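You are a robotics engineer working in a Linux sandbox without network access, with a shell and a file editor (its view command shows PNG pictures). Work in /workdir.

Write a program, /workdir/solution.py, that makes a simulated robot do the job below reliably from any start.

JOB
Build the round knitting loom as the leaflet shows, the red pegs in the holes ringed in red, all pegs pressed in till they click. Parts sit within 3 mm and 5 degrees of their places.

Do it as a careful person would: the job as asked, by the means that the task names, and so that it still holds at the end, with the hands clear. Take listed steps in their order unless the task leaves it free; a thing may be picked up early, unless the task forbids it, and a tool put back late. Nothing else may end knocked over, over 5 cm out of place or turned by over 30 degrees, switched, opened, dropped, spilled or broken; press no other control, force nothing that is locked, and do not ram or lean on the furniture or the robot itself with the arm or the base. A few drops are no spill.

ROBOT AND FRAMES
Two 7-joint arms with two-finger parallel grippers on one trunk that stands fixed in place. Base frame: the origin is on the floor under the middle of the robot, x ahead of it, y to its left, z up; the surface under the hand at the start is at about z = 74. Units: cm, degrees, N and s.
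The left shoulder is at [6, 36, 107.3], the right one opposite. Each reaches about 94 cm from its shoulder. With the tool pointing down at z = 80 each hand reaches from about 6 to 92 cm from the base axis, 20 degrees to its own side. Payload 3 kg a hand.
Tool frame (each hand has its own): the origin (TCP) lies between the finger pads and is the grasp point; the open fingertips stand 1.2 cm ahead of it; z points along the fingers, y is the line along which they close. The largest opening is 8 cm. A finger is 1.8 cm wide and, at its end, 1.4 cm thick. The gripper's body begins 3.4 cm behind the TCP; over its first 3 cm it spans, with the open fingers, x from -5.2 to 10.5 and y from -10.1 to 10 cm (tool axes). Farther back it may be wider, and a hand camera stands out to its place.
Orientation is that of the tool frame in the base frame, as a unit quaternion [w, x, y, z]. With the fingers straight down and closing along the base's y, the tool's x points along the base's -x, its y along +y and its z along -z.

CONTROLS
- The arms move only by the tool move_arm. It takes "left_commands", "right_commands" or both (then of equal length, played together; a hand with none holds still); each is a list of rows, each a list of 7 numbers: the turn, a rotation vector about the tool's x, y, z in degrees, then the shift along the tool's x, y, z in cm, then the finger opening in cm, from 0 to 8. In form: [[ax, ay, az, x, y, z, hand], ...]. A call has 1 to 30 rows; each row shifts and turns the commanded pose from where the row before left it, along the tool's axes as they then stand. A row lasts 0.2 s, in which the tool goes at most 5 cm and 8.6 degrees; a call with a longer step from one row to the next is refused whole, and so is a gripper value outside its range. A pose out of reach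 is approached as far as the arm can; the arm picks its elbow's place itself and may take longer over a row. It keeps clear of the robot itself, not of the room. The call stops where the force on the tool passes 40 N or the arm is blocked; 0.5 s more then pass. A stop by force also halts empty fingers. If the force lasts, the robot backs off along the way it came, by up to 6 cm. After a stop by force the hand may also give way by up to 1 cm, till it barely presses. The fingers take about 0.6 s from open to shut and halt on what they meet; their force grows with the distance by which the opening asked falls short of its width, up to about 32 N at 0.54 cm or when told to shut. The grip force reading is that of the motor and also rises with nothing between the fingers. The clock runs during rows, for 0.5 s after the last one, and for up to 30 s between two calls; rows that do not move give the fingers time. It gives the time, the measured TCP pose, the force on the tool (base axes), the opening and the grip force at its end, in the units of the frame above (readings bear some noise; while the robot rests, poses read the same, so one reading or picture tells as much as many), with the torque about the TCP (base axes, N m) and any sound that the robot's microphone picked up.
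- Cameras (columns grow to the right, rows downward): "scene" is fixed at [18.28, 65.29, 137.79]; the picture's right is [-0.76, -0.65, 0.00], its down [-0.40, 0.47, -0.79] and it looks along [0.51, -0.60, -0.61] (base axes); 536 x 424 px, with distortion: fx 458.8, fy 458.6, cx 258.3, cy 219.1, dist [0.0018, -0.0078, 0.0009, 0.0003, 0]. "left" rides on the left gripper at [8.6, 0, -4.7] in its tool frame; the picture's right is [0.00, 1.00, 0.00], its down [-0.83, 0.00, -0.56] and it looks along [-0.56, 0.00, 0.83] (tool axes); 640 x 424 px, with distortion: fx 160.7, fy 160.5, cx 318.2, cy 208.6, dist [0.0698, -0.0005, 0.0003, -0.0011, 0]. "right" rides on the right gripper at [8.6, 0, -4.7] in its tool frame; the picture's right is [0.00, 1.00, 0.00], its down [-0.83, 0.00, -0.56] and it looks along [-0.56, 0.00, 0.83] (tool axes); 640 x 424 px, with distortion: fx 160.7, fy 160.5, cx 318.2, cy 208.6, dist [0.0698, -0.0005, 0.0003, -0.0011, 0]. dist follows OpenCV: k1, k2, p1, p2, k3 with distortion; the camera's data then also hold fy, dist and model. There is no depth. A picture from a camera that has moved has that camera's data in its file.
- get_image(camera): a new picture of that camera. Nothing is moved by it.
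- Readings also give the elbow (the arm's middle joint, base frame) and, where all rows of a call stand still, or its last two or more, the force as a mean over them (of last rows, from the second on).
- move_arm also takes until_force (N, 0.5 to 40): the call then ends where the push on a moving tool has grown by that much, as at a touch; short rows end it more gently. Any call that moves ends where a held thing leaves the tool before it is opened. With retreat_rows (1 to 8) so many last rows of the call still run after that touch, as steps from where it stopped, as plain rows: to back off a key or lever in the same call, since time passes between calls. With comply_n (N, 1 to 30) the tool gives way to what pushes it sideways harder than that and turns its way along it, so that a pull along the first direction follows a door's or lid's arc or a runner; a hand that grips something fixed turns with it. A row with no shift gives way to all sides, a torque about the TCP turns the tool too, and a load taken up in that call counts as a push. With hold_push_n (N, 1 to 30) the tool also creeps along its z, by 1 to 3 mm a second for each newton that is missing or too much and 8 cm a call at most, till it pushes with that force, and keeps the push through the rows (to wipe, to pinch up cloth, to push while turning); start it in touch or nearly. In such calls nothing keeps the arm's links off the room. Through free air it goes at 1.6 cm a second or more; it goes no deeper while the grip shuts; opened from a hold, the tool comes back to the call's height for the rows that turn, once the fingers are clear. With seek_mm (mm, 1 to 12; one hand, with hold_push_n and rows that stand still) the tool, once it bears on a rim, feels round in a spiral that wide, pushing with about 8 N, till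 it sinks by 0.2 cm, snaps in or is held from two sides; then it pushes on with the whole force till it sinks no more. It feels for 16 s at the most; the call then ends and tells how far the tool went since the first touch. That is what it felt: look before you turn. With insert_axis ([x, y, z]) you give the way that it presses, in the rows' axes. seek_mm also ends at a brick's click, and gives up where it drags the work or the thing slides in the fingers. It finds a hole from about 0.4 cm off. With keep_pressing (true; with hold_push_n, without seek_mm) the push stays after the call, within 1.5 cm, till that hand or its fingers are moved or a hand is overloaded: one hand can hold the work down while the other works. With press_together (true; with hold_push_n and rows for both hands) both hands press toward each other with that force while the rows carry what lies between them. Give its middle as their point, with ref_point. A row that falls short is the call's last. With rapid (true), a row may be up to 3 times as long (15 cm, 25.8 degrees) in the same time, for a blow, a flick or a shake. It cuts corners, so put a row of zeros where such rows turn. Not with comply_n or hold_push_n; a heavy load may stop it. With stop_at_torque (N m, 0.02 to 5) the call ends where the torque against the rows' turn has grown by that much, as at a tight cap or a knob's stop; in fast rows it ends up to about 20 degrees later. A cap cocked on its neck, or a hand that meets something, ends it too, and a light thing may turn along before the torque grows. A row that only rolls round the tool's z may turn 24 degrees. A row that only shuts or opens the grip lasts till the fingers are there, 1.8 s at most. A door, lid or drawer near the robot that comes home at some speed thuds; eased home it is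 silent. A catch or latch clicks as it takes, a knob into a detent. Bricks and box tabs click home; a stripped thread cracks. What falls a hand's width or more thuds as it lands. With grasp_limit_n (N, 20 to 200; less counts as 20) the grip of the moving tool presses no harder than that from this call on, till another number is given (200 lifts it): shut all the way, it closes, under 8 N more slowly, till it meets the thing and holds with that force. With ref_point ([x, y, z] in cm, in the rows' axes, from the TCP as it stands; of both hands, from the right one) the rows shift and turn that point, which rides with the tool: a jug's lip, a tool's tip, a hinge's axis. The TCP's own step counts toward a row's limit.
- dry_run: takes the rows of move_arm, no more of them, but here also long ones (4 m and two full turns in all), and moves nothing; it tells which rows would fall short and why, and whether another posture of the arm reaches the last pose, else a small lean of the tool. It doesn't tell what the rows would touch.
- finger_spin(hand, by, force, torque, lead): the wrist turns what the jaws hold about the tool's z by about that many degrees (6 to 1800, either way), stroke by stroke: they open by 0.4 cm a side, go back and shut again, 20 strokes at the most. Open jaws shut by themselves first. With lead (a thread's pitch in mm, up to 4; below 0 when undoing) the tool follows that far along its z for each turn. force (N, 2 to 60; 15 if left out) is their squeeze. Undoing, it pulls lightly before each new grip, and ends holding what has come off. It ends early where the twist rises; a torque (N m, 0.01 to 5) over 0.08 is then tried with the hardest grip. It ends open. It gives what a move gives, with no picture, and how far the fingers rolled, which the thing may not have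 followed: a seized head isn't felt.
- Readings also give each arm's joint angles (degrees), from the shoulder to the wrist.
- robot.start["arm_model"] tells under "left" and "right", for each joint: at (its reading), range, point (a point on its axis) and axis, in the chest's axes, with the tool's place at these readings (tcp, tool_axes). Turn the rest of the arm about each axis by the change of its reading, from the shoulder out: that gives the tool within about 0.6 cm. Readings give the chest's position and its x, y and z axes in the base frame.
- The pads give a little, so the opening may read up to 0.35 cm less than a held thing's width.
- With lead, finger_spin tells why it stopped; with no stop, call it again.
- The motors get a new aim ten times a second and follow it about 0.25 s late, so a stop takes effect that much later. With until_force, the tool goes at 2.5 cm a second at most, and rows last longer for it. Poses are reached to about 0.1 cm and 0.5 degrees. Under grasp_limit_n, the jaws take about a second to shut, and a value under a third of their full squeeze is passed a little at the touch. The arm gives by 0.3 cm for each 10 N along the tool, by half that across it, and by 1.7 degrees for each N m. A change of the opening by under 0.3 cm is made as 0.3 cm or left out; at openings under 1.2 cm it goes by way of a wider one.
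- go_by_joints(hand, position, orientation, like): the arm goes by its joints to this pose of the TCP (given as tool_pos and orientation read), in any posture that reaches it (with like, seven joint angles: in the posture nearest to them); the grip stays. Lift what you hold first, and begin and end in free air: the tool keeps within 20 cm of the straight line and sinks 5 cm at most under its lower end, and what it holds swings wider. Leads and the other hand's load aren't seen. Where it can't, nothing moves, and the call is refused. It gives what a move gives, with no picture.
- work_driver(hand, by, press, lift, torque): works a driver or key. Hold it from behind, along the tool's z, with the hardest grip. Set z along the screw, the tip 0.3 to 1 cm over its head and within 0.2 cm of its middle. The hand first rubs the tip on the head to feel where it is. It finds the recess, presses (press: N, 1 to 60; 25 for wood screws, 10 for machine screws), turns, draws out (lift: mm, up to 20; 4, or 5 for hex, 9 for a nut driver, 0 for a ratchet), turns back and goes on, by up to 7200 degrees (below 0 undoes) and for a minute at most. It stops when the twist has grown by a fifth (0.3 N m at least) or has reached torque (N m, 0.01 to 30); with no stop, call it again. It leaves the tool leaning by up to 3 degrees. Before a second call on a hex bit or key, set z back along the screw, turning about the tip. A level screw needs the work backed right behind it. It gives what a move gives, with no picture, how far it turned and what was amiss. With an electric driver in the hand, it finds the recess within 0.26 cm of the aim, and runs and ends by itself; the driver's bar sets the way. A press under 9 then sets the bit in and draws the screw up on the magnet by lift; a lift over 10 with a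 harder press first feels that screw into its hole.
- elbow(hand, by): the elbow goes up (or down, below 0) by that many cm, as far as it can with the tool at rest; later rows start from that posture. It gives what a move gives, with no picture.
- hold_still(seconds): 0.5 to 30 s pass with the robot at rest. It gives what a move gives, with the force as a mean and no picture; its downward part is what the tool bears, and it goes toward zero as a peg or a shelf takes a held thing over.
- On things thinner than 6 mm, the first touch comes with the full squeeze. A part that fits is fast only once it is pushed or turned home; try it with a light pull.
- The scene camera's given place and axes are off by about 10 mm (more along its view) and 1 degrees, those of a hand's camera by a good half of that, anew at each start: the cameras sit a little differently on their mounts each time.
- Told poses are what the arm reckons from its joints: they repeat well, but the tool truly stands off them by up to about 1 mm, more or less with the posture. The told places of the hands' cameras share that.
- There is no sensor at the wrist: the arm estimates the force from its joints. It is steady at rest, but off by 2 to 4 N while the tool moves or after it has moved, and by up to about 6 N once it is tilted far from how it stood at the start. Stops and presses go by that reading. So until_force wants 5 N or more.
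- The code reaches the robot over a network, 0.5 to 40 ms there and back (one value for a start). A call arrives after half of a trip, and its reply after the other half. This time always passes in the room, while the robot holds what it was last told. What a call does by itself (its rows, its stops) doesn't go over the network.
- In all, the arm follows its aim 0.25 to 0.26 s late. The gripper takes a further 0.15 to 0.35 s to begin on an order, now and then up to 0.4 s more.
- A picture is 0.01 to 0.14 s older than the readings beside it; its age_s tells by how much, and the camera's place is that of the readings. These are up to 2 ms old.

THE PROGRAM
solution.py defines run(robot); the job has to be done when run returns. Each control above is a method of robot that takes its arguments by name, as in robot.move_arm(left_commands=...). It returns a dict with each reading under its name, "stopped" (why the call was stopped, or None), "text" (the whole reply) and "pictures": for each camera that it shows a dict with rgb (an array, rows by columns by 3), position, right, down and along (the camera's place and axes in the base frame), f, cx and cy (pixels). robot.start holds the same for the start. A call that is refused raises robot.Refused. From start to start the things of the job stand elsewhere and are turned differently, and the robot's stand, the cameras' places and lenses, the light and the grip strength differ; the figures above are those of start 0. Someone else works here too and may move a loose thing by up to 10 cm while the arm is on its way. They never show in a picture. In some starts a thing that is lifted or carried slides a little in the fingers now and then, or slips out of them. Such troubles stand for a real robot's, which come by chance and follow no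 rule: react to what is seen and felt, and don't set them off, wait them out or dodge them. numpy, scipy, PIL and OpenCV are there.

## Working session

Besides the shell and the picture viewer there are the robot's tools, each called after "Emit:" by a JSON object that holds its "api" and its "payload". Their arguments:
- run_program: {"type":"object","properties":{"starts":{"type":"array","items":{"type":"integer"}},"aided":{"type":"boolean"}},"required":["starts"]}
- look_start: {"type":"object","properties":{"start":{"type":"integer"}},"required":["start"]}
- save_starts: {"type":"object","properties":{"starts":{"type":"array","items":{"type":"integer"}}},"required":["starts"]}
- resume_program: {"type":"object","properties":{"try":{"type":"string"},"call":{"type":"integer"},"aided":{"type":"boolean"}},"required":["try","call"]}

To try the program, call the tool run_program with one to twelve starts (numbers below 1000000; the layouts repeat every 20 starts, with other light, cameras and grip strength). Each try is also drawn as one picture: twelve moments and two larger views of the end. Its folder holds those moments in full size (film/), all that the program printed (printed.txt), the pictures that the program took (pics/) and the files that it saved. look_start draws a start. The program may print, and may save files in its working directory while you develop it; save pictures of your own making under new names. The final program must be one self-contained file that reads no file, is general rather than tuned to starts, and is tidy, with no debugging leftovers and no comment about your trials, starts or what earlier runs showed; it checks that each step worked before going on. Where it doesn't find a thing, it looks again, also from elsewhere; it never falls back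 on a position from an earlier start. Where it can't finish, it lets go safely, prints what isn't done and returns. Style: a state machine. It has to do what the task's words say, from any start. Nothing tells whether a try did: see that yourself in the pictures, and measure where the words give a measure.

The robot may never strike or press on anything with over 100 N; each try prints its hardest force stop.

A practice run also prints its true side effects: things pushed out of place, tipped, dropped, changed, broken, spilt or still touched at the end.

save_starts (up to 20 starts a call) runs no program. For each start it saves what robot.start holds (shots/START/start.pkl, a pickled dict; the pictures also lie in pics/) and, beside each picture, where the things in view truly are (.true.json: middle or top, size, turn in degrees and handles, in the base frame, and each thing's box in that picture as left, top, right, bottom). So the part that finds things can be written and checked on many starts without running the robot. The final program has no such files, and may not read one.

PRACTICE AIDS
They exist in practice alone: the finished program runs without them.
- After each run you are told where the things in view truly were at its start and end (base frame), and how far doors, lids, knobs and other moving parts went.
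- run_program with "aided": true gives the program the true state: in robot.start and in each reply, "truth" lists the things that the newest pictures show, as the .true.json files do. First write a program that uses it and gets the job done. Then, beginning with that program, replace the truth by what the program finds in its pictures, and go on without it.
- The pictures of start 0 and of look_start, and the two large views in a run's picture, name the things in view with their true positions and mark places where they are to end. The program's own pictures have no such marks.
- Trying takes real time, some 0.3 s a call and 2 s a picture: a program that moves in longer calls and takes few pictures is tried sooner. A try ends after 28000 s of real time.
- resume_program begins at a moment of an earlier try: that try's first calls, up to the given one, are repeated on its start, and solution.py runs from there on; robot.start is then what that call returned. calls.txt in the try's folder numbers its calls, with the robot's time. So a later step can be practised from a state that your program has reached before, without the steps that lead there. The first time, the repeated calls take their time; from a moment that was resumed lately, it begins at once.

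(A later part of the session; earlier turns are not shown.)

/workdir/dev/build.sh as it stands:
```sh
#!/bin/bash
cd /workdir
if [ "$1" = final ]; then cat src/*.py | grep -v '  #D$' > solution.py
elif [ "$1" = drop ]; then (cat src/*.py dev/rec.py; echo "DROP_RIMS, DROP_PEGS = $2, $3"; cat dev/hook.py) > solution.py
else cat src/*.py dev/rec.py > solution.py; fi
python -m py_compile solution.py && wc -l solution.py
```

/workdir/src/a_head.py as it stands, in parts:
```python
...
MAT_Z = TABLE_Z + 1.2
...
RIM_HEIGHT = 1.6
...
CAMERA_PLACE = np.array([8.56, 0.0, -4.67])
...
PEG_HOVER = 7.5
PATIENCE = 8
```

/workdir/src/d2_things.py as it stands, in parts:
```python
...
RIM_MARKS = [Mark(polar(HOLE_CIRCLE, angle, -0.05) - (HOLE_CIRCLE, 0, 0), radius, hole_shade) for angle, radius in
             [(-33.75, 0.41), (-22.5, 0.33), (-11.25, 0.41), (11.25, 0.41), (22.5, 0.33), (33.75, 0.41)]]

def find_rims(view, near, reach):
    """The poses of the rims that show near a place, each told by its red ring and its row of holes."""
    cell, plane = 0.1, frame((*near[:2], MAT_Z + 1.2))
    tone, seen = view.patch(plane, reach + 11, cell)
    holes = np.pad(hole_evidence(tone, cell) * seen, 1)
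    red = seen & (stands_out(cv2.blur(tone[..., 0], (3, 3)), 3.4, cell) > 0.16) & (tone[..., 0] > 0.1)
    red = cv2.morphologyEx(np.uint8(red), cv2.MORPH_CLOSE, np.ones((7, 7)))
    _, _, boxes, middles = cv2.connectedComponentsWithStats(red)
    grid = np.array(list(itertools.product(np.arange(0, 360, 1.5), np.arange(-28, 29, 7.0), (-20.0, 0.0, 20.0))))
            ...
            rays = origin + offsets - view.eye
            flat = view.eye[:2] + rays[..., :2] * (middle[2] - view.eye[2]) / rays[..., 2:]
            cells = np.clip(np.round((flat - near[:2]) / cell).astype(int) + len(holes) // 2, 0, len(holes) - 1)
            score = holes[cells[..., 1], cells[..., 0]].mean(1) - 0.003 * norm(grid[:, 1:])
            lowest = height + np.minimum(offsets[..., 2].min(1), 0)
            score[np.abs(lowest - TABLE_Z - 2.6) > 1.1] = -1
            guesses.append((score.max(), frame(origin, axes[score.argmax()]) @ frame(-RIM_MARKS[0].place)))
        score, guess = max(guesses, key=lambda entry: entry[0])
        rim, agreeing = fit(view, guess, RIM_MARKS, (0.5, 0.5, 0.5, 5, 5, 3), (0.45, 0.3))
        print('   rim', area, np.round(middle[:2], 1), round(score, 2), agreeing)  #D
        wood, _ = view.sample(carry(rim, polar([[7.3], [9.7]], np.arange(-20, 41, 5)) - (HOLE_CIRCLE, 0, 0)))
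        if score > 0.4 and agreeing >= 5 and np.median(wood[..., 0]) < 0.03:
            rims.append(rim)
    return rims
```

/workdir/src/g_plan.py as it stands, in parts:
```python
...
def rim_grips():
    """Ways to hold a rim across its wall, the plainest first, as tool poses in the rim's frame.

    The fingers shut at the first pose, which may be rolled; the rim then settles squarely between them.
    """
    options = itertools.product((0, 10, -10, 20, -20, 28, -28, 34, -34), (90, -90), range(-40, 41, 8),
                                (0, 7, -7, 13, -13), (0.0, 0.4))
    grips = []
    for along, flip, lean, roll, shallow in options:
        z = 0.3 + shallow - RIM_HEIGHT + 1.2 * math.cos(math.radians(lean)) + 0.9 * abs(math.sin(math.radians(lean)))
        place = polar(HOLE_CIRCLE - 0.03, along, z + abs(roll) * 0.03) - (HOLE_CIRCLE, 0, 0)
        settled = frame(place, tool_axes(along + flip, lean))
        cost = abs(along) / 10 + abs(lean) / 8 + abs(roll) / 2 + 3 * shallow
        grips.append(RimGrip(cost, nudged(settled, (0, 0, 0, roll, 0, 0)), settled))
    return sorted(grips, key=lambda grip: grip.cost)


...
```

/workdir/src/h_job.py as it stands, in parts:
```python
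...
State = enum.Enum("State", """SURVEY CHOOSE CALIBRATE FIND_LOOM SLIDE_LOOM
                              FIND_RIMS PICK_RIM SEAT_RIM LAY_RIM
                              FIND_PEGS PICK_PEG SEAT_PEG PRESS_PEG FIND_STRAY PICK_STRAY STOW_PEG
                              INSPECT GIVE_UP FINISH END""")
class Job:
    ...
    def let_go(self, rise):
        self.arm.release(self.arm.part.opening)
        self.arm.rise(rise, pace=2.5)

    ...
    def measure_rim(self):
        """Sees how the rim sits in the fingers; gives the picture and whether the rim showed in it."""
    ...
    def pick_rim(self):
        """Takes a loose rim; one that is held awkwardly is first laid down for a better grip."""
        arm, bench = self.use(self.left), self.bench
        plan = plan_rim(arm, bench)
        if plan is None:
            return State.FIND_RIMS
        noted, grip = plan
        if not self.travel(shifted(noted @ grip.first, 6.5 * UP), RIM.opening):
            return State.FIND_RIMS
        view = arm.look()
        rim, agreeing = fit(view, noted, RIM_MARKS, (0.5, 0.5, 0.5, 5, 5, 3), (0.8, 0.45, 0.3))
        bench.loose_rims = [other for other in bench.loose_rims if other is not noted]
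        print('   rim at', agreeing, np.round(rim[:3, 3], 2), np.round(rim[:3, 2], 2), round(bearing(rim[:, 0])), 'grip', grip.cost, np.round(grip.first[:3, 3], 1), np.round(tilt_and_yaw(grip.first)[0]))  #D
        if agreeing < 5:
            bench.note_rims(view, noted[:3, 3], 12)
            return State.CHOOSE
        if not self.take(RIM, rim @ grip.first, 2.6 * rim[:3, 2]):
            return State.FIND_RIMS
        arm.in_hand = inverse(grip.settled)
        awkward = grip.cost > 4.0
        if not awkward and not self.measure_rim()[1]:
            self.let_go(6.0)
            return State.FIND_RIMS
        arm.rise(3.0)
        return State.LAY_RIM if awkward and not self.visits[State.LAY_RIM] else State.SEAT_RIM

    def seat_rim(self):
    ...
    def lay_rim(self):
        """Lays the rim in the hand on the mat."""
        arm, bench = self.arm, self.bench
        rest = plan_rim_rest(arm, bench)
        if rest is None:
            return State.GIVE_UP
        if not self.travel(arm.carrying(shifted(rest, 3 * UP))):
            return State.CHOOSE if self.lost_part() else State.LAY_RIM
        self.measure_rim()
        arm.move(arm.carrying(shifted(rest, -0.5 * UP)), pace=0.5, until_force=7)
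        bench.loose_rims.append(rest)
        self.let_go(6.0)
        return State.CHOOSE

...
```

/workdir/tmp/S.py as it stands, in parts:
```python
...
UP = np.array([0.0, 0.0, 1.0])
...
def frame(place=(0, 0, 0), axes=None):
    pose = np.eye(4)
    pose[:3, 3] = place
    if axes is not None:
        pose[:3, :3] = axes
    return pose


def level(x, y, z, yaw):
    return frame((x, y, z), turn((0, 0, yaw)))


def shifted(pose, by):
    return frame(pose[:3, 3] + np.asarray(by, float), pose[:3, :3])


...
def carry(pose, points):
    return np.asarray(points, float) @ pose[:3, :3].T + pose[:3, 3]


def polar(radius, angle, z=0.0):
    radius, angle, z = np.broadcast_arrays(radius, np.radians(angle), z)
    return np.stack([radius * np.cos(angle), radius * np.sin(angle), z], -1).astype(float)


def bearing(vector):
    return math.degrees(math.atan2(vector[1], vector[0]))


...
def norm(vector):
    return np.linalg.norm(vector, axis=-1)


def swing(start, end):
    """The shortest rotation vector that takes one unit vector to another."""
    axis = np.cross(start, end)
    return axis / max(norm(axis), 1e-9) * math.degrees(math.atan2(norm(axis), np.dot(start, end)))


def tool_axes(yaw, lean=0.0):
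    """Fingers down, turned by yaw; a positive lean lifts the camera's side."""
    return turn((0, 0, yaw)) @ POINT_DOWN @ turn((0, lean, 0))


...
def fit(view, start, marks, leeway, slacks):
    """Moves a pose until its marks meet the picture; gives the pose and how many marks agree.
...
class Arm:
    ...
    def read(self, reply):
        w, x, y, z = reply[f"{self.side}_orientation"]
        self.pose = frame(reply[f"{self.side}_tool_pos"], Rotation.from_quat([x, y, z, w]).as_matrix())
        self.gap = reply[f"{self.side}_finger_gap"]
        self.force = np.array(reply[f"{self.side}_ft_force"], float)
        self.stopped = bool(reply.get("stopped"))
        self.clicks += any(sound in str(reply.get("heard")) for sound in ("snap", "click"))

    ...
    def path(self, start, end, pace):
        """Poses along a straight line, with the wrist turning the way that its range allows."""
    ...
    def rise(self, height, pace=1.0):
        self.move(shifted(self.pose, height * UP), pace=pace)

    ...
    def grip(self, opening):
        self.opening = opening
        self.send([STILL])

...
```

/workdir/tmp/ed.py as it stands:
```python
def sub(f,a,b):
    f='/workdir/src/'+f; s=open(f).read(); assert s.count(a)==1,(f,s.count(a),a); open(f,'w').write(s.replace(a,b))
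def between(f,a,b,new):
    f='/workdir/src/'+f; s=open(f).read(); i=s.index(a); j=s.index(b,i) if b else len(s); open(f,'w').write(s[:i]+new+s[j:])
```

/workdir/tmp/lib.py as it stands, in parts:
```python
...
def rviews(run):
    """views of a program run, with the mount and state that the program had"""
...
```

```bash
cd /workdir && python - <<'E'
import sys; sys.path.insert(0,'tmp')
from ed import *
sub('g_plan.py','''        cost = abs(along) / 10 + abs(lean) / 8 + abs(roll) / 2 + 3 * shallow
''','''        eye = carry(settled, CAMERA_PLACE)
        in_view = sum(norm(mark.place - eye) < 4 * eye[2] for mark in RIM_MARKS) >= 5
        cost = abs(along) / 10 + abs(lean) / 8 + abs(roll) / 2 + 3 * shallow + (0 if in_view else AWKWARD)
''')
sub('g_plan.py','''    The fingers shut at the first pose, which may be rolled; the rim then settles squarely between them.
''','''    The fingers shut at the first pose, which may be rolled; the rim then settles squarely between them.
    A grip is awkward if it is far from plain, or if the camera sees the rim's holes at too flat an angle.
''')
sub('a_head.py','PATIENCE = 8\n','AWKWARD = 4.0\nPATIENCE = 8\n')
sub('d2_things.py','''def find_rims(view, near, reach):''','''def fit_loose_rim(view, guess, slacks):
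    """Fits a rim as lying flat on the mat if the picture allows that, else as lying anyhow."""
    flat = level(*guess[:2, 3], MAT_Z + RIM_HEIGHT, bearing(guess[:, 0]))
    fits = [fit(view, flat, RIM_MARKS, (0.5, 0.5, 0.03, 0.3, 0.3, 3), slacks),
            fit(view, guess, RIM_MARKS, (0.5, 0.5, 0.5, 5, 5, 3), slacks)]
    return max(fits, key=lambda entry: entry[1])


def find_rims(view, near, reach):''')
sub('d2_things.py','fit(view, guess, RIM_MARKS, (0.5, 0.5, 0.5, 5, 5, 3), (0.45, 0.3))','fit_loose_rim(view, guess, (0.45, 0.3))')
sub('h_job.py','fit(view, noted, RIM_MARKS, (0.5, 0.5, 0.5, 5, 5, 3), (0.8, 0.45, 0.3))','fit_loose_rim(view, noted, (0.8, 0.45, 0.3))')
E
cat > tmp/t_flat.py <<'E'
import sys; sys.path.insert(0,'/workdir/tmp')
from lib import *
import io, contextlib
G=rim_grips()
print(len(G), sum(g.cost<=4 for g in G))
for along in (0,10,-10,20,-20,28,-28,34,-34):
    row=[]
    for lean in (-16,-8,0,8,16):
        z = 0.3 - RIM_HEIGHT + 1.2 * math.cos(math.radians(lean)) + 0.9 * abs(math.sin(math.radians(lean)))
        st=frame(polar(8.47,along,z)-(8.5,0,0),tool_axes(along+90,lean)); eye=carry(st,CAMERA_PLACE)
        row.append(sum(norm(m.place-eye)<4*eye[2] for m in RIM_MARKS))
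    print(along,row)
errs=[]
for run in sorted(glob.glob('/workdir/runs/016_*')):
    run=os.path.basename(run); V=rviews(run)
    tr=open(f'/workdir/runs/{run}/trace.txt').read().splitlines()
    calls=sorted({int(l.split()[0]) for l in tr if ' rim at ' in l or (len(l.split())>2 and l.split()[1]=='rim' and l.split()[2].isdigit())})
    for c in calls:
        v=V[c]; T=[t for t in v.truth if 'rim' in t['name']]
        with contextlib.redirect_stdout(io.StringIO()):
            R=find_rims(v,carry(v.tool,(-3,0,8)),16)
        for r in R:
            ds=[(norm(carry(r,(7.54-8.5,0,-0.8))-t['centre']),t) for t in T]
            if not ds: continue
            d,t=min(ds,key=lambda e:e[0])
            if abs(t['centre'][2]-76.5)>0.05: errs.append((d,abs(r[2,3]-76.8)<0.05,t['centre'][2],t['tilt'],run,c))
flat=[e for e in errs if abs(e[2]-76.0)<0.06 and e[3]==0]
print(len(flat),np.mean([e[1] for e in flat]),np.percentile([e[0] for e in flat],[50,90,100]))
print([(round(e[0],2),*e[1:]) for e in errs if e not in flat])
E
python tmp/t_flat.py
```

```text
1980 90
0 [np.int64(3), np.int64(5), np.int64(6), np.int64(6), np.int64(6)]
10 [np.int64(3), np.int64(6), np.int64(6), np.int64(6), np.int64(6)]
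-10 [np.int64(2), np.int64(4), np.int64(6), np.int64(6), np.int64(6)]
20 [np.int64(4), np.int64(6), np.int64(6), np.int64(6), np.int64(6)]
-20 [np.int64(1), np.int64(3), np.int64(6), np.int64(6), np.int64(6)]
28 [np.int64(4), np.int64(6), np.int64(6), np.int64(6), np.int64(6)]
-28 [np.int64(0), np.int64(3), np.int64(6), np.int64(6), np.int64(6)]
34 [np.int64(5), np.int64(6), np.int64(6), np.int64(6), np.int64(6)]
-34 [np.int64(0), np.int64(3), np.int64(6), np.int64(6), np.int64(6)]
140 0.9142857142857143 [0.09 0.17 1.  ]
[(np.float64(0.21), np.False_, 75.7, 8, '016_start100', 19), (np.float64(0.2), np.False_, 75.7, 8, '016_start100', 21), (np.float64(0.09), np.False_, 75.7, 8, '016_start100', 71), (np.float64(0.72), np.True_, 75.5, 6, '016_start101', 30), (np.float64(0.29), np.False_, 75.5, 6, '016_start101', 48), (np.float64(0.45), np.False_, 75.9, 9, '016_start102', 30), (np.float64(0.15), np.False_, 75.9, 9, '016_start102', 64), (np.float64(0.29), np.True_, 75.9, 9, '016_start102', 80), (np.float64(0.1), np.False_, 75.9, 9, '016_start102', 82), (np.float64(0.12), np.False_, 75.8, 10, '016_start104', 21), (np.float64(0.31), np.False_, 75.8, 10, '016_start104', 56), (np.float64(0.13), np.False_, 75.8, 10, '016_start104', 72), (np.float64(0.39), np.True_, 75.7, 8, '016_start105', 21), (np.float64(0.41), np.True_, 75.7, 8, '016_start105', 55), (np.float64(0.18), np.False_, 74.8, 0, '016_start105', 79), (np.float64(0.13), np.False_, 74.8, 0, '016_start105', 81), (np.float64(0.71), np.False_, 75.4, 7, '016_start107', 30), (np.float64(0.15), np.False_, 75.4, 7, '016_start107', 48), (np.float64(0.04), np.False_, 75.4, 7, '016_start107', 80), (np.float64(0.18), np.False_, 75.5, 6, '016_start108', 30), (np.float64(0.53), np.False_, 75.5, 6, '016_start108', 64), (np.float64(0.07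), np.False_, 75.5, 6, '016_start108', 80), (np.float64(0.79), np.False_, 75.5, 8, '016_start110', 21), (np.float64(0.76), np.False_, 75.5, 8, '016_start110', 36), (np.float64(0.22), np.True_, 75.9, 9, '016_start110', 38), (np.float64(0.89), np.False_, 75.5, 8, '016_start110', 72), (np.float64(0.25), np.False_, 74.8, 0, '016_start110', 88), (np.float64(0.09), np.False_, 74.8, 0, '016_start110', 90), (np.float64(0.12), np.False_, 75.9, 14, '016_start111', 21), (np.float64(0.19), np.False_, 75.9, 14, '016_start111', 70)]
```

```bash
cd /workdir && python - <<'E'
import sys; sys.path.insert(0,'tmp')
from ed import *
between('d2_things.py','def fit_loose_rim','def find_rims','''def fit_loose_rim(view, guess, slacks):
    """Fits a rim that lies anyhow; one that seems to lie on the mat is taken as flat if the picture allows that."""
    fits = [fit(view, guess, RIM_MARKS, (0.5, 0.5, 0.5, 5, 5, 3), slacks)]
    rim = fits[0][0]
    flat = level(*rim[:2, 3], MAT_Z + RIM_HEIGHT, bearing(rim[:, 0]))
    if norm(swing(UP, rim[:3, 2])) < 3.5 and abs(rim[2, 3] - flat[2, 3]) < 0.5:
        fits.insert(0, fit(view, flat, RIM_MARKS, (0.5, 0.5, 0.03, 0.3, 0.3, 3), slacks))
    return max(fits, key=lambda entry: entry[1])


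''')
sub('h_job.py','''        awkward = grip.cost > 4.0
        if not awkward and not self.measure_rim()[1]:
            self.let_go(6.0)
            return State.FIND_RIMS
        arm.rise(3.0)
        return State.LAY_RIM if awkward and not self.visits[State.LAY_RIM] else State.SEAT_RIM
''','''        if grip.cost >= AWKWARD and self.visits[State.LAY_RIM] < 3:
            return State.LAY_RIM
        if not self.measure_rim()[1] and self.visits[State.PICK_RIM] < 3:
            self.let_go(6.0)
            return State.FIND_RIMS
        arm.rise(3.0)
        return State.SEAT_RIM
''')
sub('h_job.py','''        """Lays the rim in the hand on the mat."""''','''        """Lays the rim in the hand on the mat, and keeps it low on the way."""''')
sub('h_job.py','''shifted(rest, 3 * UP)''','''shifted(rest, 1.6 * UP)''')
E
python tmp/t_flat.py | tail -2 | sed 's/np.float64//g; s/np.False_/-/g; s/np.True_/FLAT/g; s/016_start//g'
```

```text
140 0.9357142857142857 [0.09 0.16 1.  ]
[((0.21), -, 75.7, 8, '100', 19), ((0.2), -, 75.7, 8, '100', 21), ((0.09), -, 75.7, 8, '100', 71), ((0.72), FLAT, 75.5, 6, '101', 30), ((0.29), -, 75.5, 6, '101', 48), ((0.45), -, 75.9, 9, '102', 30), ((0.15), -, 75.9, 9, '102', 64), ((0.29), FLAT, 75.9, 9, '102', 80), ((0.1), -, 75.9, 9, '102', 82), ((0.12), -, 75.8, 10, '104', 21), ((0.31), -, 75.8, 10, '104', 56), ((0.13), -, 75.8, 10, '104', 72), ((0.39), FLAT, 75.7, 8, '105', 21), ((0.16), -, 75.7, 8, '105', 55), ((0.18), -, 74.8, 0, '105', 79), ((0.13), -, 74.8, 0, '105', 81), ((0.71), -, 75.4, 7, '107', 30), ((0.15), -, 75.4, 7, '107', 48), ((0.04), -, 75.4, 7, '107', 80), ((0.18), -, 75.5, 6, '108', 30), ((0.31), -, 75.5, 6, '108', 64), ((0.07), -, 75.5, 6, '108', 80), ((0.79), -, 75.5, 8, '110', 21), ((0.76), -, 75.5, 8, '110', 36), ((0.19),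 FLAT, 75.9, 9, '110', 38), ((0.89), -, 75.5, 8, '110', 72), ((0.25), -, 74.8, 0, '110', 88), ((0.09), -, 74.8, 0, '110', 90), ((0.12), -, 75.9, 14, '111', 21), ((0.19), -, 75.9, 14, '111', 70)]
```

```bash
cd /workdir && dev/build.sh
```

```text
1783 solution.py
```

Emit:
{"api": "run_program", "payload": {"starts": [112,113,114,115,116,117,118,119,123,127,129,143], "aided": true}}

```text
start 112: the program ran to its end; ended at 531 s after 332 calls; force stops 0; side effects: none; picture: runs/017_start112/film.png
truly, at the start (base frame, cm): loom base ring middle [60.3, 2.4, 75.4], turned 1.0 degrees; quarter rim middle [54.5, 35.7, 76.0], turned -96.0 degrees; quarter rim middle [62.1, 41.3, 76.0], turned 85.0 degrees; quarter rim middle [68.4, 34.3, 76.0], turned -96.0 degrees; quarter rim middle [82.3, 40.0, 75.7], turned 174.0 degrees; loom peg middle [60.0, -17.0, 77.9], turned -87.0 degrees; loom peg middle [64.8, -16.8, 77.9], turned -87.0 degrees; loom peg middle [69.6, -16.5, 77.9], turned -87.0 degrees; loom peg middle [74.3, -16.3, 77.9], turned -87.0 degrees; loom peg middle [74.6, -21.1, 77.9], turned -87.0 degrees; loom peg middle [60.2, -21.8, 77.9], turned -87.0 degrees; loom peg middle [65.0, -21.6, 77.9], turned -87.0 degrees; loom peg middle [69.8, -21.3, 77.9], turned -87.0 degrees; loom peg middle [70.0, -26.1, 77.9], turned -87.0 degrees; loom peg middle [74.8, -25.9, 77.9], turned -87.0 degrees; loom peg middle [60.5, -26.6, 77.9], turned -87.0 degrees
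truly, at the end (base frame, cm): loom base ring middle [62.3, 4.1, 75.4], turned -1.0 degrees; quarter rim middle [69.8, 4.1, 76.5], turned -91.0 degrees; quarter rim middle [62.2, -3.4, 76.5], turned 179.0 degrees; quarter rim middle [62.3, 11.7, 76.5], turned -1.0 degrees; quarter rim middle [54.7, 4.2, 76.5], turned 89.0 degrees; loom peg middle [69.3, -0.7, 78.2], turned -79.0 degrees; loom peg middle [57.6, 11.2, 78.2], turned -27.0 degrees; loom peg middle [55.1, -0.5, 78.1], turned -126.0 degrees; loom peg middle [66.9, -3.0, 78.1], turned 153.0 degrees; loom peg middle [57.5, -2.9, 78.1], turned -69.0 degrees; loom peg middle [69.4, 8.8, 78.2], turned -33.0 degrees; loom peg middle [60.7, 12.5, 78.2], turned -27.0 degrees; loom peg middle [53.9, 2.6, 78.2], turned -27.0 degrees; loom peg middle [55.2, 8.9, 78.2], turned -59.0 degrees; loom peg middle [63.9, -4.2, 78.2], turned -47.0 degrees; loom peg middle [70.6, 5.7, 78.2], turned -68.0 degrees
 332 Done: the loom is built.

start 113: the program ran to its end; ended at 526 s after 327 calls; force stops 0; side effects: none; picture: runs/017_start113/film.png
truly, at the start (base frame, cm): loom base ring middle [64.4, 3.5, 75.4], turned -27.0 degrees; quarter rim middle [52.1, 35.9, 76.0], turned -91.0 degrees; quarter rim middle [59.1, 35.8, 76.0], turned -91.0 degrees; quarter rim middle [66.1, 35.7, 76.0], turned -91.0 degrees; quarter rim middle [73.1, 35.6, 76.0], turned -91.0 degrees; loom peg middle [59.5, -17.4, 77.9], turned -87.0 degrees; loom peg middle [64.3, -17.1, 77.9], turned -87.0 degrees; loom peg middle [69.1, -16.8, 77.9], turned -87.0 degrees; loom peg middle [73.9, -16.6, 77.9], turned -87.0 degrees; loom peg middle [74.2, -21.3, 77.9], turned -87.0 degrees; loom peg middle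 [59.8, -22.2, 77.9], turned -87.0 degrees; loom peg middle [64.6, -21.9, 77.9], turned -87.0 degrees; loom peg middle [69.4, -21.6, 77.9], turned -87.0 degrees; loom peg middle [69.7, -26.4, 77.9], turned -87.0 degrees; loom peg middle [74.4, -26.1, 77.9], turned -87.0 degrees; loom peg middle [60.1, -27.0, 77.9], turned -87.0 degrees
truly, at the end (base frame, cm): loom base ring middle [63.3, 3.9, 75.4], turned -26.0 degrees; quarter rim middle [70.1, 0.6, 76.5], turned -116.0 degrees; quarter rim middle [66.6, 10.7, 76.5], turned -26.0 degrees; quarter rim middle [60.0, -2.8, 76.5], turned 154.0 degrees; quarter rim middle [56.6, 7.3, 76.5], turned 64.0 degrees; loom peg middle [64.5, -4.5, 78.2], turned 53.0 degrees; loom peg middle [71.8, 5.1, 78.1], turned -26.0 degrees; loom peg middle [62.2, 12.4, 78.1], turned -26.0 degrees; loom peg middle [70.7, 8.2, 78.2], turned -67.0 degrees; loom peg middle [61.2, -4.3, 78.2], turned -37.0 degrees; loom peg middle [71.6, 1.8, 78.2], turned -46.0 degrees; loom peg middle [67.6, -3.4, 78.2], turned -67.0 degrees; loom peg middle [65.5, 12.2, 78.2], turned -27.0 degrees; loom peg middle [58.2, -2.8, 78.2], turned -16.0 degrees; loom peg middle [56.0, -0.3, 78.2], turned -57.0 degrees; loom peg middle [70.1, -1.2, 78.2], turned -46.0 degrees
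 327 Done: the loom is built.

start 114: the program ran to its end; ended at 563 s after 346 calls; force stops 0; side effects: none; picture: runs/017_start114/film.png
truly, at the start (base frame, cm): loom base ring middle [63.1, 5.2, 75.4], turned 8.0 degrees; quarter rim middle [57.8, 28.5, 76.0], turned -83.0 degrees; quarter rim middle [66.7, 32.6, 76.0], turned -94.0 degrees; quarter rim middle [73.7, 32.2, 76.0], turned -94.0 degrees; quarter rim middle [84.3, 37.2, 76.0], turned -85.0 degrees; loom peg middle [65.1, -14.4, 77.9], turned -96.0 degrees; loom peg middle [69.9, -15.0, 77.9], turned -96.0 degrees; loom peg middle [74.6, -15.5, 77.9], turned -96.0 degrees; loom peg middle [79.4, -16.0, 77.9], turned -96.0 degrees; loom peg middle [78.9, -20.8, 77.9], turned -96.0 degrees; loom peg middle [64.6, -19.2, 77.9], turned -96.0 degrees; loom peg middle [69.3, -19.7, 77.9], turned -96.0 degrees; loom peg middle [74.1, -20.3, 77.9], turned -96.0 degrees; loom peg middle [73.6, -25.1, 77.9], turned -96.0 degrees; loom peg middle [78.3, -25.6, 77.9], turned -96.0 degrees; loom peg middle [64.0, -24.0, 77.9], turned -96.0 degrees
truly, at the end (base frame, cm): loom base ring middle [61.7, 6.9, 75.4], turned 7.0 degrees; quarter rim middle [69.2, 7.8, 76.5], turned -83.0 degrees; quarter rim middle [62.5, -0.6, 76.5], turned -173.0 degrees; quarter rim middle [60.8, 14.4, 76.5], turned 7.0 degrees; quarter rim middle [54.2, 6.1, 76.5], turned 97.0 degrees; loom peg middle [65.5, 14.5, 78.2], turned -77.0 degrees; loom peg middle [56.2, 13.4, 78.1], turned -128.0 degrees; loom peg middle [55.2, 1.4, 78.1], turned 44.0 degrees; loom peg middle [67.2, 0.5, 78.1], turned 144.0 degrees; loom peg middle [57.8, -0.6, 78.1], turned -77.0 degrees; loom peg middle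 [68.1, 12.4, 78.2], turned -36.0 degrees; loom peg middle [59.1, 15.0, 78.2], turned -67.0 degrees; loom peg middle [53.6, 4.3, 78.1], turned -137.0 degrees; loom peg middle [54.1, 10.8, 78.2], turned -66.0 degrees; loom peg middle [64.3, -1.2, 78.2], turned -146.0 degrees; loom peg middle [69.7, 9.6, 78.1], turned -76.0 degrees
 346 Done: the loom is built.

start 115: the program ran to its end; ended at 552 s after 334 calls; force stops 0; side effects: none; picture: runs/017_start115/film.png
truly, at the start (base frame, cm): loom base ring middle [67.5, 4.0, 75.4], turned -87.0 degrees; quarter rim middle [57.7, 34.2, 76.0], turned 85.0 degrees; quarter rim middle [66.9, 36.0, 76.0], turned -86.0 degrees; quarter rim middle [73.9, 36.5, 76.0], turned -86.0 degrees; quarter rim middle [80.8, 37.1, 76.0], turned -86.0 degrees; loom peg middle [65.4, -16.7, 77.9], turned -90.0 degrees; loom peg middle [70.2, -16.6, 77.9], turned -90.0 degrees; loom peg middle [75.0, -16.6, 77.9], turned -90.0 degrees; loom peg middle [79.8, -16.6, 77.9], turned -90.0 degrees; loom peg middle [79.9, -21.4, 77.9], turned -90.0 degrees; loom peg middle [65.5, -21.5, 77.9], turned -90.0 degrees; loom peg middle [70.3, -21.4, 77.9], turned -90.0 degrees; loom peg middle [75.1, -21.4, 77.9], turned -90.0 degrees; loom peg middle [75.1, -26.2, 77.9], turned -90.0 degrees; loom peg middle [79.9, -26.2, 77.9], turned -90.0 degrees; loom peg middle [65.5, -26.3, 77.9], turned -90.0 degrees
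truly, at the end (base frame, cm): loom base ring middle [62.5, 4.4, 75.4], turned -86.0 degrees; quarter rim middle [63.0, -3.1, 76.5], turned -176.0 degrees; quarter rim middle [70.0, 4.9, 76.5], turned -86.0 degrees; quarter rim middle [62.0, 11.9, 76.5], turned 4.0 degrees; quarter rim middle [55.0, 3.9, 76.5], turned 94.0 degrees; loom peg middle [66.7, 11.8, 78.2], turned -71.0 degrees; loom peg middle [55.8, -0.8, 78.2], turned -50.0 degrees; loom peg middle [67.7, -2.3, 78.1], turned 150.0 degrees; loom peg middle [69.2, 9.6, 78.2], turned -30.0 degrees; loom peg middle [69.9, 0.2, 78.2], turned -63.0 degrees; loom peg middle [57.3, 11.1, 78.1], turned 71.0 degrees; loom peg middle [64.8, -3.8, 78.2], turned -120.0 degrees; loom peg middle [58.3, -3.0, 78.2], turned -69.0 degrees; loom peg middle [70.7, 6.7, 78.2], turned -39.0 degrees; loom peg middle [60.3, 12.6, 78.2], turned -96.0 degrees; loom peg middle [54.1, 5.5, 78.2], turned -39.0 degrees
 334 Done: the loom is built.

start 116: the program ran to its end; ended at 526 s after 330 calls; force stops 0; side effects: none; picture: runs/017_start116/film.png
truly, at the start (base frame, cm): loom base ring middle [65.6, 18.0, 75.4], turned -64.0 degrees; quarter rim middle [52.8, 46.4, 76.0], turned -77.0 degrees; quarter rim middle [59.7, 48.0, 76.0], turned -77.0 degrees; quarter rim middle [66.5, 49.7, 76.0], turned -77.0 degrees; quarter rim middle [73.3, 51.3, 76.0], turned -77.0 degrees; loom peg middle [60.6, -3.6, 77.9], turned -89.0 degrees; loom peg middle [65.4, -3.5, 77.9], turned -89.0 degrees; loom peg middle [70.2, -3.5, 77.9], turned -89.0 degrees; loom peg middle [75.0, -3.4, 77.9], turned -89.0 degrees; loom peg middle [75.0, -8.2, 77.9], turned -89.0 degrees; loom peg middle [60.6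, -8.4, 77.9], turned -89.0 degrees; loom peg middle [65.4, -8.3, 77.9], turned -89.0 degrees; loom peg middle [70.2, -8.3, 77.9], turned -89.0 degrees; loom peg middle [70.3, -13.1, 77.9], turned -89.0 degrees; loom peg middle [75.1, -13.0, 77.9], turned -89.0 degrees; loom peg middle [60.7, -13.2, 77.9], turned -89.0 degrees
truly, at the end (base frame, cm): loom base ring middle [56.6, 12.3, 75.4], turned -65.0 degrees; quarter rim middle [63.5, 15.5, 76.5], turned -65.0 degrees; quarter rim middle [59.8, 5.5, 76.5], turned -155.0 degrees; quarter rim middle [53.4, 19.1, 76.5], turned 25.0 degrees; quarter rim middle [49.8, 9.1, 76.5], turned 115.0 degrees; loom peg middle [48.2, 13.6, 78.2], turned -70.0 degrees; loom peg middle [58.7, 4.1, 78.1], turned 151.0 degrees; loom peg middle [64.9, 14.3, 78.1], turned -50.0 degrees; loom peg middle [61.0, 19.6, 78.1], turned -29.0 degrees; loom peg middle [65.0, 11.0, 78.1], turned -71.0 degrees; loom peg middle [49.3, 16.7, 78.2], turned -60.0 degrees; loom peg middle [49.8, 7.3, 78.2], turned -49.0 degrees; loom peg middle [61.7, 5.5, 78.1], turned -99.0 degrees; loom peg middle [55.3, 3.9, 78.1], turned -70.0 degrees; loom peg middle [63.5, 17.4, 78.2], turned -50.0 degrees; loom peg middle [51.6, 19.2, 78.2], turned -49.0 degrees
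 330 Done: the loom is built.

start 117: the program ran to its end; ended at 548 s after 347 calls; force stops 0; side effects: none; picture: runs/017_start117/film.png
truly, at the start (base frame, cm): loom base ring middle [67.7, 4.4, 75.4], turned 90.0 degrees; quarter rim middle [58.3, 41.3, 76.0], turned -97.0 degrees; quarter rim middle [67.0, 31.5, 76.0], turned -90.0 degrees; quarter rim middle [76.5, 34.3, 76.0], turned -99.0 degrees; quarter rim middle [85.5, 36.0, 75.8], turned -90.0 degrees; loom peg middle [64.3, -15.4, 77.9], turned -87.0 degrees; loom peg middle [69.1, -15.1, 77.9], turned -87.0 degrees; loom peg middle [73.9, -14.8, 77.9], turned -87.0 degrees; loom peg middle [78.7, -14.5, 77.9], turned -87.0 degrees; loom peg middle [79.0, -19.3, 77.9], turned -87.0 degrees; loom peg middle [64.6, -20.2, 77.9], turned -87.0 degrees; loom peg middle [69.4, -19.9, 77.9], turned -87.0 degrees; loom peg middle [74.2, -19.6, 77.9], turned -87.0 degrees; loom peg middle [74.5, -24.4, 77.9], turned -87.0 degrees; loom peg middle [79.2, -24.1, 77.9], turned -87.0 degrees; loom peg middle [64.9, -25.0, 77.9], turned -87.0 degrees
truly, at the end (base frame, cm): loom base ring middle [63.3, 6.4, 75.4], turned 89.0 degrees; quarter rim middle [70.8, 6.3, 76.5], turned -91.0 degrees; quarter rim middle [63.4, 14.0, 76.5], turned -1.0 degrees; quarter rim middle [63.2, -1.1, 76.5], turned 179.0 degrees; quarter rim middle [55.7, 6.5, 76.5], turned 89.0 degrees; loom peg middle [68.2, 13.4, 78.2], turned -68.0 degrees; loom peg middle [56.2, 1.8, 78.2], turned -126.0 degrees; loom peg middle [67.9, -0.7, 78.2], turned 145.0 degrees; loom peg middle [70.5, 11.0, 78.2], turned -41.0 degrees; loom peg middle [70.3, 1.6, 78.1], turned -66.0 degrees; loom peg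 middle [58.7, 13.6, 78.2], turned -107.0 degrees; loom peg middle [54.9, 4.9, 78.2], turned 44.0 degrees; loom peg middle [64.8, -1.9, 78.2], turned -47.0 degrees; loom peg middle [58.5, -0.6, 78.2], turned -67.0 degrees; loom peg middle [71.7, 8.0, 78.2], turned -37.0 degrees; loom peg middle [61.8, 14.8, 78.2], turned -27.0 degrees
 347 Done: the loom is built.

start 118: the program ran to its end; ended at 567 s after 348 calls; force stops 0; side effects: none; picture: runs/017_start118/film.png
truly, at the start (base frame, cm): loom base ring middle [64.8, 11.5, 75.4], turned -142.0 degrees; quarter rim middle [58.6, 41.2, 76.0], turned -97.0 degrees; quarter rim middle [65.6, 40.4, 76.0], turned -97.0 degrees; quarter rim middle [72.5, 39.6, 76.0], turned -97.0 degrees; quarter rim middle [87.7, 43.3, 75.3], turned -82.0 degrees; loom peg middle [64.0, -10.6, 77.9], turned -86.0 degrees; loom peg middle [68.8, -10.3, 77.9], turned -86.0 degrees; loom peg middle [73.6, -10.0, 77.9], turned -86.0 degrees; loom peg middle [78.3, -9.7, 77.9], turned -86.0 degrees; loom peg middle [78.6, -14.5, 77.9], turned -86.0 degrees; loom peg middle [64.3, -15.4, 77.9], turned -86.0 degrees; loom peg middle [69.1, -15.1, 77.9], turned -86.0 degrees; loom peg middle [73.9, -14.8, 77.9], turned -86.0 degrees; loom peg middle [74.2, -19.6, 77.9], turned -86.0 degrees; loom peg middle [78.9, -19.3, 77.9], turned -86.0 degrees; loom peg middle [64.6, -20.2, 77.9], turned -86.0 degrees
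truly, at the end (base frame, cm): loom base ring middle [60.6, 7.9, 75.4], turned -139.0 degrees; quarter rim middle [65.5, 2.2, 76.5], turned -139.0 degrees; quarter rim middle [66.2, 12.9, 76.5], turned -49.0 degrees; quarter rim middle [55.6, 13.6, 76.5], turned 41.0 degrees; quarter rim middle [54.9, 2.9, 76.5], turned 131.0 degrees; loom peg middle [69.0, 9.0, 78.2], turned -76.0 degrees; loom peg middle [52.4, 10.1, 78.2], turned -16.0 degrees; loom peg middle [58.3, -0.3, 78.2], turned -46.0 degrees; loom peg middle [68.8, 5.7, 78.2], turned 154.0 degrees; loom peg middle [61.6, -0.5, 78.2], turned -67.0 degrees; loom peg middle [62.8, 16.1, 78.2], turned -16.0 degrees; loom peg middle [53.8, 13.1, 78.2], turned -37.0 degrees; loom peg middle [55.4, 1.2, 78.1], turned -47.0 degrees; loom peg middle [52.1, 6.8, 78.2], turned -57.0 degrees; loom peg middle [67.3, 2.7, 78.2], turned -46.0 degrees; loom peg middle [65.7, 14.6, 78.2], turned -46.0 degrees
 348 Done: the loom is built.

start 119: the program ran to its end; ended at 527 s after 326 calls; force stops 0; side effects: none; picture: runs/017_start119/film.png
truly, at the start (base frame, cm): loom base ring middle [66.5, 2.0, 75.4], turned -175.0 degrees; quarter rim middle [56.8, 28.5, 76.0], turned -90.0 degrees; quarter rim middle [63.8, 28.5, 76.0], turned -90.0 degrees; quarter rim middle [70.8, 28.5, 76.0], turned -90.0 degrees; quarter rim middle [83.7, 29.4, 75.7], turned -25.0 degrees; loom peg middle [60.3, -20.3, 77.9], turned -90.0 degrees; loom peg middle [65.1, -20.3, 77.9], turned -90.0 degrees; loom peg middle [69.9, -20.3, 77.9], turned -90.0 degrees; loom peg middle [74.7, -20.3, 77.9], turned -90.0 degrees; loom peg middle [74.7, -25.1, 77.9], turned -90.0 degrees; loom peg middle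 [60.3, -25.1, 77.9], turned -90.0 degrees; loom peg middle [65.1, -25.1, 77.9], turned -90.0 degrees; loom peg middle [69.9, -25.1, 77.9], turned -90.0 degrees; loom peg middle [69.9, -29.9, 77.9], turned -90.0 degrees; loom peg middle [74.7, -29.9, 77.9], turned -90.0 degrees; loom peg middle [60.3, -29.9, 77.9], turned -90.0 degrees
truly, at the end (base frame, cm): loom base ring middle [65.1, 1.1, 75.4], turned -176.0 degrees; quarter rim middle [72.6, 1.7, 76.5], turned -86.0 degrees; quarter rim middle [65.6, -6.4, 76.5], turned -176.0 degrees; quarter rim middle [64.5, 8.7, 76.5], turned 4.0 degrees; quarter rim middle [57.5, 0.6, 76.5], turned 94.0 degrees; loom peg middle [72.5, -3.0, 78.2], turned -81.0 degrees; loom peg middle [59.8, 7.8, 78.1], turned -30.0 degrees; loom peg middle [58.4, -4.1, 78.1], turned -50.0 degrees; loom peg middle [70.3, -5.5, 78.2], turned 141.0 degrees; loom peg middle [60.9, -6.3, 78.2], turned -70.0 degrees; loom peg middle [71.8, 6.4, 78.2], turned -39.0 degrees; loom peg middle [62.8, 9.3, 78.2], turned -20.0 degrees; loom peg middle [56.9, -1.1, 78.1], turned -130.0 degrees; loom peg middle [57.7, 5.3, 78.2], turned -60.0 degrees; loom peg middle [67.4, -7.0, 78.1], turned -40.0 degrees; loom peg middle [73.3, 3.4, 78.2], turned -69.0 degrees
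 326 Done: the loom is built.

start 123: the program ran to its end; ended at 565 s after 346 calls; force stops 0; side effects: none; picture: runs/017_start123/film.png
truly, at the start (base frame, cm): loom base ring middle [77.9, 2.4, 75.4], turned -12.0 degrees; quarter rim middle [65.7, 33.4, 76.0], turned -96.0 degrees; quarter rim middle [72.7, 32.7, 76.0], turned -96.0 degrees; quarter rim middle [79.7, 32.0, 76.0], turned -96.0 degrees; quarter rim middle [87.8, 33.7, 76.0], turned -90.0 degrees; loom peg middle [70.3, -15.8, 77.9], turned -89.0 degrees; loom peg middle [75.1, -15.7, 77.9], turned -89.0 degrees; loom peg middle [79.9, -15.6, 77.9], turned -89.0 degrees; loom peg middle [84.7, -15.5, 77.9], turned -89.0 degrees; loom peg middle [84.8, -20.3, 77.9], turned -89.0 degrees; loom peg middle [70.4, -20.6, 77.9], turned -89.0 degrees; loom peg middle [75.2, -20.5, 77.9], turned -89.0 degrees; loom peg middle [80.0, -20.4, 77.9], turned -89.0 degrees; loom peg middle [80.1, -25.2, 77.9], turned -89.0 degrees; loom peg middle [84.9, -25.1, 77.9], turned -89.0 degrees; loom peg middle [70.5, -25.4, 77.9], turned -89.0 degrees
truly, at the end (base frame, cm): loom base ring middle [63.8, 3.4, 75.4], turned -12.0 degrees; quarter rim middle [71.2, 1.9, 76.5], turned -102.0 degrees; quarter rim middle [65.4, 10.8, 76.5], turned -12.0 degrees; quarter rim middle [62.2, -4.0, 76.5], turned 168.0 degrees; quarter rim middle [56.4, 5.0, 76.5], turned 78.0 degrees; loom peg middle [69.7, -2.7, 78.1], turned -79.0 degrees; loom peg middle [60.6, 11.3, 78.2], turned -40.0 degrees; loom peg middle [55.9, 0.2, 78.2], turned -129.0 degrees; loom peg middle [67.0, -4.5, 78.2], turned 112.0 degrees; loom peg middle [57.7, -2.5, 78.1], turned -68.0 degrees; loom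 peg middle [71.7, 6.6, 78.2], turned -69.0 degrees; loom peg middle [63.9, 11.9, 78.1], turned -28.0 degrees; loom peg middle [55.3, 3.5, 78.2], turned -19.0 degrees; loom peg middle [57.9, 9.5, 78.2], turned -60.0 degrees; loom peg middle [63.7, -5.1, 78.1], turned 92.0 degrees; loom peg middle [72.3, 3.3, 78.1], turned -79.0 degrees
 346 Done: the loom is built.

start 127: the program ran to its end; ended at 188 s after 114 calls; force stops 0; side effects: none; picture: runs/017_start127/film.png
truly, at the start (base frame, cm): loom base ring middle [75.5, 6.6, 75.4], turned -116.0 degrees; quarter rim middle [62.0, 34.8, 76.0], turned -94.0 degrees; quarter rim middle [69.0, 34.4, 76.0], turned -94.0 degrees; quarter rim middle [75.9, 33.9, 76.0], turned -94.0 degrees; quarter rim middle [92.1, 37.2, 75.4], turned 37.0 degrees; loom peg middle [70.1, -16.6, 77.9], turned -96.0 degrees; loom peg middle [74.9, -17.1, 77.9], turned -96.0 degrees; loom peg middle [79.6, -17.5, 77.9], turned -96.0 degrees; loom peg middle [84.4, -18.0, 77.9], turned -96.0 degrees; loom peg middle [83.9, -22.8, 77.9], turned -96.0 degrees; loom peg middle [69.6, -21.4, 77.9], turned -96.0 degrees; loom peg middle [74.4, -21.8, 77.9], turned -96.0 degrees; loom peg middle [79.2, -22.3, 77.9], turned -96.0 degrees; loom peg middle [78.7, -27.1, 77.9], turned -96.0 degrees; loom peg middle [83.5, -27.6, 77.9], turned -96.0 degrees; loom peg middle [69.1, -26.1, 77.9], turned -96.0 degrees
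truly, at the end (base frame, cm): loom base ring middle [63.4, 3.9, 75.4], turned -116.0 degrees; quarter rim middle [70.2, 0.6, 76.5], turned -116.0 degrees; quarter rim middle [66.7, 10.7, 76.5], turned -25.0 degrees; quarter rim middle [60.1, -2.8, 76.5], turned 154.0 degrees; quarter rim middle [96.7, 28.9, 74.8], turned 15.0 degrees; loom peg middle [70.1, -16.6, 77.9], turned -96.0 degrees; loom peg middle [74.9, -17.1, 77.9], turned -96.0 degrees; loom peg middle [79.6, -17.5, 77.9], turned -96.0 degrees; loom peg middle [84.4, -18.0, 77.9], turned -96.0 degrees; loom peg middle [83.9, -22.8, 77.9], turned -96.0 degrees; loom peg middle [69.6, -21.4, 77.9], turned -96.0 degrees; loom peg middle [74.4, -21.8, 77.9], turned -96.0 degrees; loom peg middle [79.2, -22.3, 77.9], turned -96.0 degrees; loom peg middle [78.7, -27.1, 77.9], turned -96.0 degrees; loom peg middle [83.5, -27.6, 77.9], turned -96.0 degrees; loom peg middle [69.1, -26.1, 77.9], turned -96.0 degrees
 114 Not done: 1 rims are not seated; 16 pegs are not in the loom.

start 129: the program ran to its end; ended at 558 s after 346 calls; force stops 0; side effects: none; picture: runs/017_start129/film.png
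truly, at the start (base frame, cm): loom base ring middle [76.4, 11.1, 75.4], turned -86.0 degrees; quarter rim middle [62.8, 33.3, 76.0], turned -94.0 degrees; quarter rim middle [72.4, 40.0, 76.0], turned -94.0 degrees; quarter rim middle [79.4, 39.5, 76.0], turned -94.0 degrees; quarter rim middle [89.9, 42.2, 76.0], turned 84.0 degrees; loom peg middle [68.6, -13.8, 77.9], turned -83.0 degrees; loom peg middle [73.4, -13.2, 77.9], turned -83.0 degrees; loom peg middle [78.2, -12.6, 77.9], turned -83.0 degrees; loom peg middle [82.9, -12.0, 77.9], turned -83.0 degrees; loom peg middle [83.5, -16.8, 77.9], turned -83.0 degrees; loom peg middle [69.2, -18.6, 77.9], turned -83.0 degrees; loom peg middle [74.0, -18.0, 77.9], turned -83.0 degrees; loom peg middle [78.8, -17.4, 77.9], turned -83.0 degrees; loom peg middle [79.4, -22.1, 77.9], turned -83.0 degrees; loom peg middle [84.1, -21.5, 77.9], turned -83.0 degrees; loom peg middle [69.8, -23.3, 77.9], turned -83.0 degrees
truly, at the end (base frame, cm): loom base ring middle [65.3, 1.3, 75.4], turned -86.0 degrees; quarter rim middle [72.8, 1.8, 76.5], turned -86.0 degrees; quarter rim middle [65.8, -6.2, 76.5], turned -176.0 degrees; quarter rim middle [64.8, 8.8, 76.5], turned 4.0 degrees; quarter rim middle [57.8, 0.8, 76.5], turned 94.0 degrees; loom peg middle [69.5, 8.7, 78.2], turned -63.0 degrees; loom peg middle [58.6, -3.9, 78.2], turned -33.0 degrees; loom peg middle [70.5, -5.4, 78.2], turned -81.0 degrees; loom peg middle [72.0, 6.5, 78.1], turned -143.0 degrees; loom peg middle [72.7, -2.9, 78.1], turned -73.0 degrees; loom peg middle [60.1, 8.0, 78.2], turned -43.0 degrees; loom peg middle [57.1, -0.9, 78.2], turned -103.0 degrees; loom peg middle [67.6, -6.9, 78.2], turned 128.0 degrees; loom peg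 middle [61.1, -6.1, 78.1], turned -63.0 degrees; loom peg middle [73.5, 3.5, 78.1], turned -43.0 degrees; loom peg middle [63.1, 9.5, 78.2], turned -53.0 degrees
 346 Done: the loom is built.

start 143: the program ran to its end; ended at 596 s after 364 calls; force stops 0; side effects: none; picture: runs/017_start143/film.png
truly, at the start (base frame, cm): loom base ring middle [77.9, 2.4, 75.4], turned -12.0 degrees; quarter rim middle [65.7, 33.4, 76.0], turned -96.0 degrees; quarter rim middle [72.7, 32.6, 76.0], turned -96.0 degrees; quarter rim middle [79.7, 31.9, 76.0], turned -96.0 degrees; quarter rim middle [87.8, 33.7, 76.0], turned -90.0 degrees; loom peg middle [70.3, -15.8, 77.9], turned -89.0 degrees; loom peg middle [75.1, -15.7, 77.9], turned -89.0 degrees; loom peg middle [79.9, -15.6, 77.9], turned -89.0 degrees; loom peg middle [84.7, -15.5, 77.9], turned -89.0 degrees; loom peg middle [84.8, -20.3, 77.9], turned -89.0 degrees; loom peg middle [70.4, -20.6, 77.9], turned -89.0 degrees; loom peg middle [75.2, -20.5, 77.9], turned -89.0 degrees; loom peg middle [80.0, -20.4, 77.9], turned -89.0 degrees; loom peg middle [80.1, -25.2, 77.9], turned -89.0 degrees; loom peg middle [84.9, -25.1, 77.9], turned -89.0 degrees; loom peg middle [70.5, -25.4, 77.9], turned -89.0 degrees
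truly, at the end (base frame, cm): loom base ring middle [65.0, 1.4, 75.4], turned -10.0 degrees; quarter rim middle [72.5, 0.1, 76.5], turned -100.0 degrees; quarter rim middle [66.4, 8.9, 76.5], turned -10.0 degrees; quarter rim middle [63.7, -6.0, 76.5], turned 169.0 degrees; quarter rim middle [57.6, 2.8, 76.5], turned 80.0 degrees; loom peg middle [71.1, -4.5, 78.2], turned -80.0 degrees; loom peg middle [61.7, 9.2, 78.1], turned -39.0 degrees; loom peg middle [57.3, -1.9, 78.2], turned -130.0 degrees; loom peg middle [68.4, -6.4, 78.2], turned -56.0 degrees; loom peg middle [59.1, -4.7, 78.2], turned -68.0 degrees; loom peg middle [72.9, 4.8, 78.2], turned -68.0 degrees; loom peg middle [64.9, 9.9, 78.2], turned -27.0 degrees; loom peg middle [56.6, 1.3, 78.2], turned -28.0 degrees; loom peg middle [59.0, 7.4, 78.2], turned -60.0 degrees; loom peg middle [65.2, -7.1, 78.2], turned 152.0 degrees; loom peg middle [73.5, 1.6, 78.2], turned -99.0 degrees
 364 Done: the loom is built.
```

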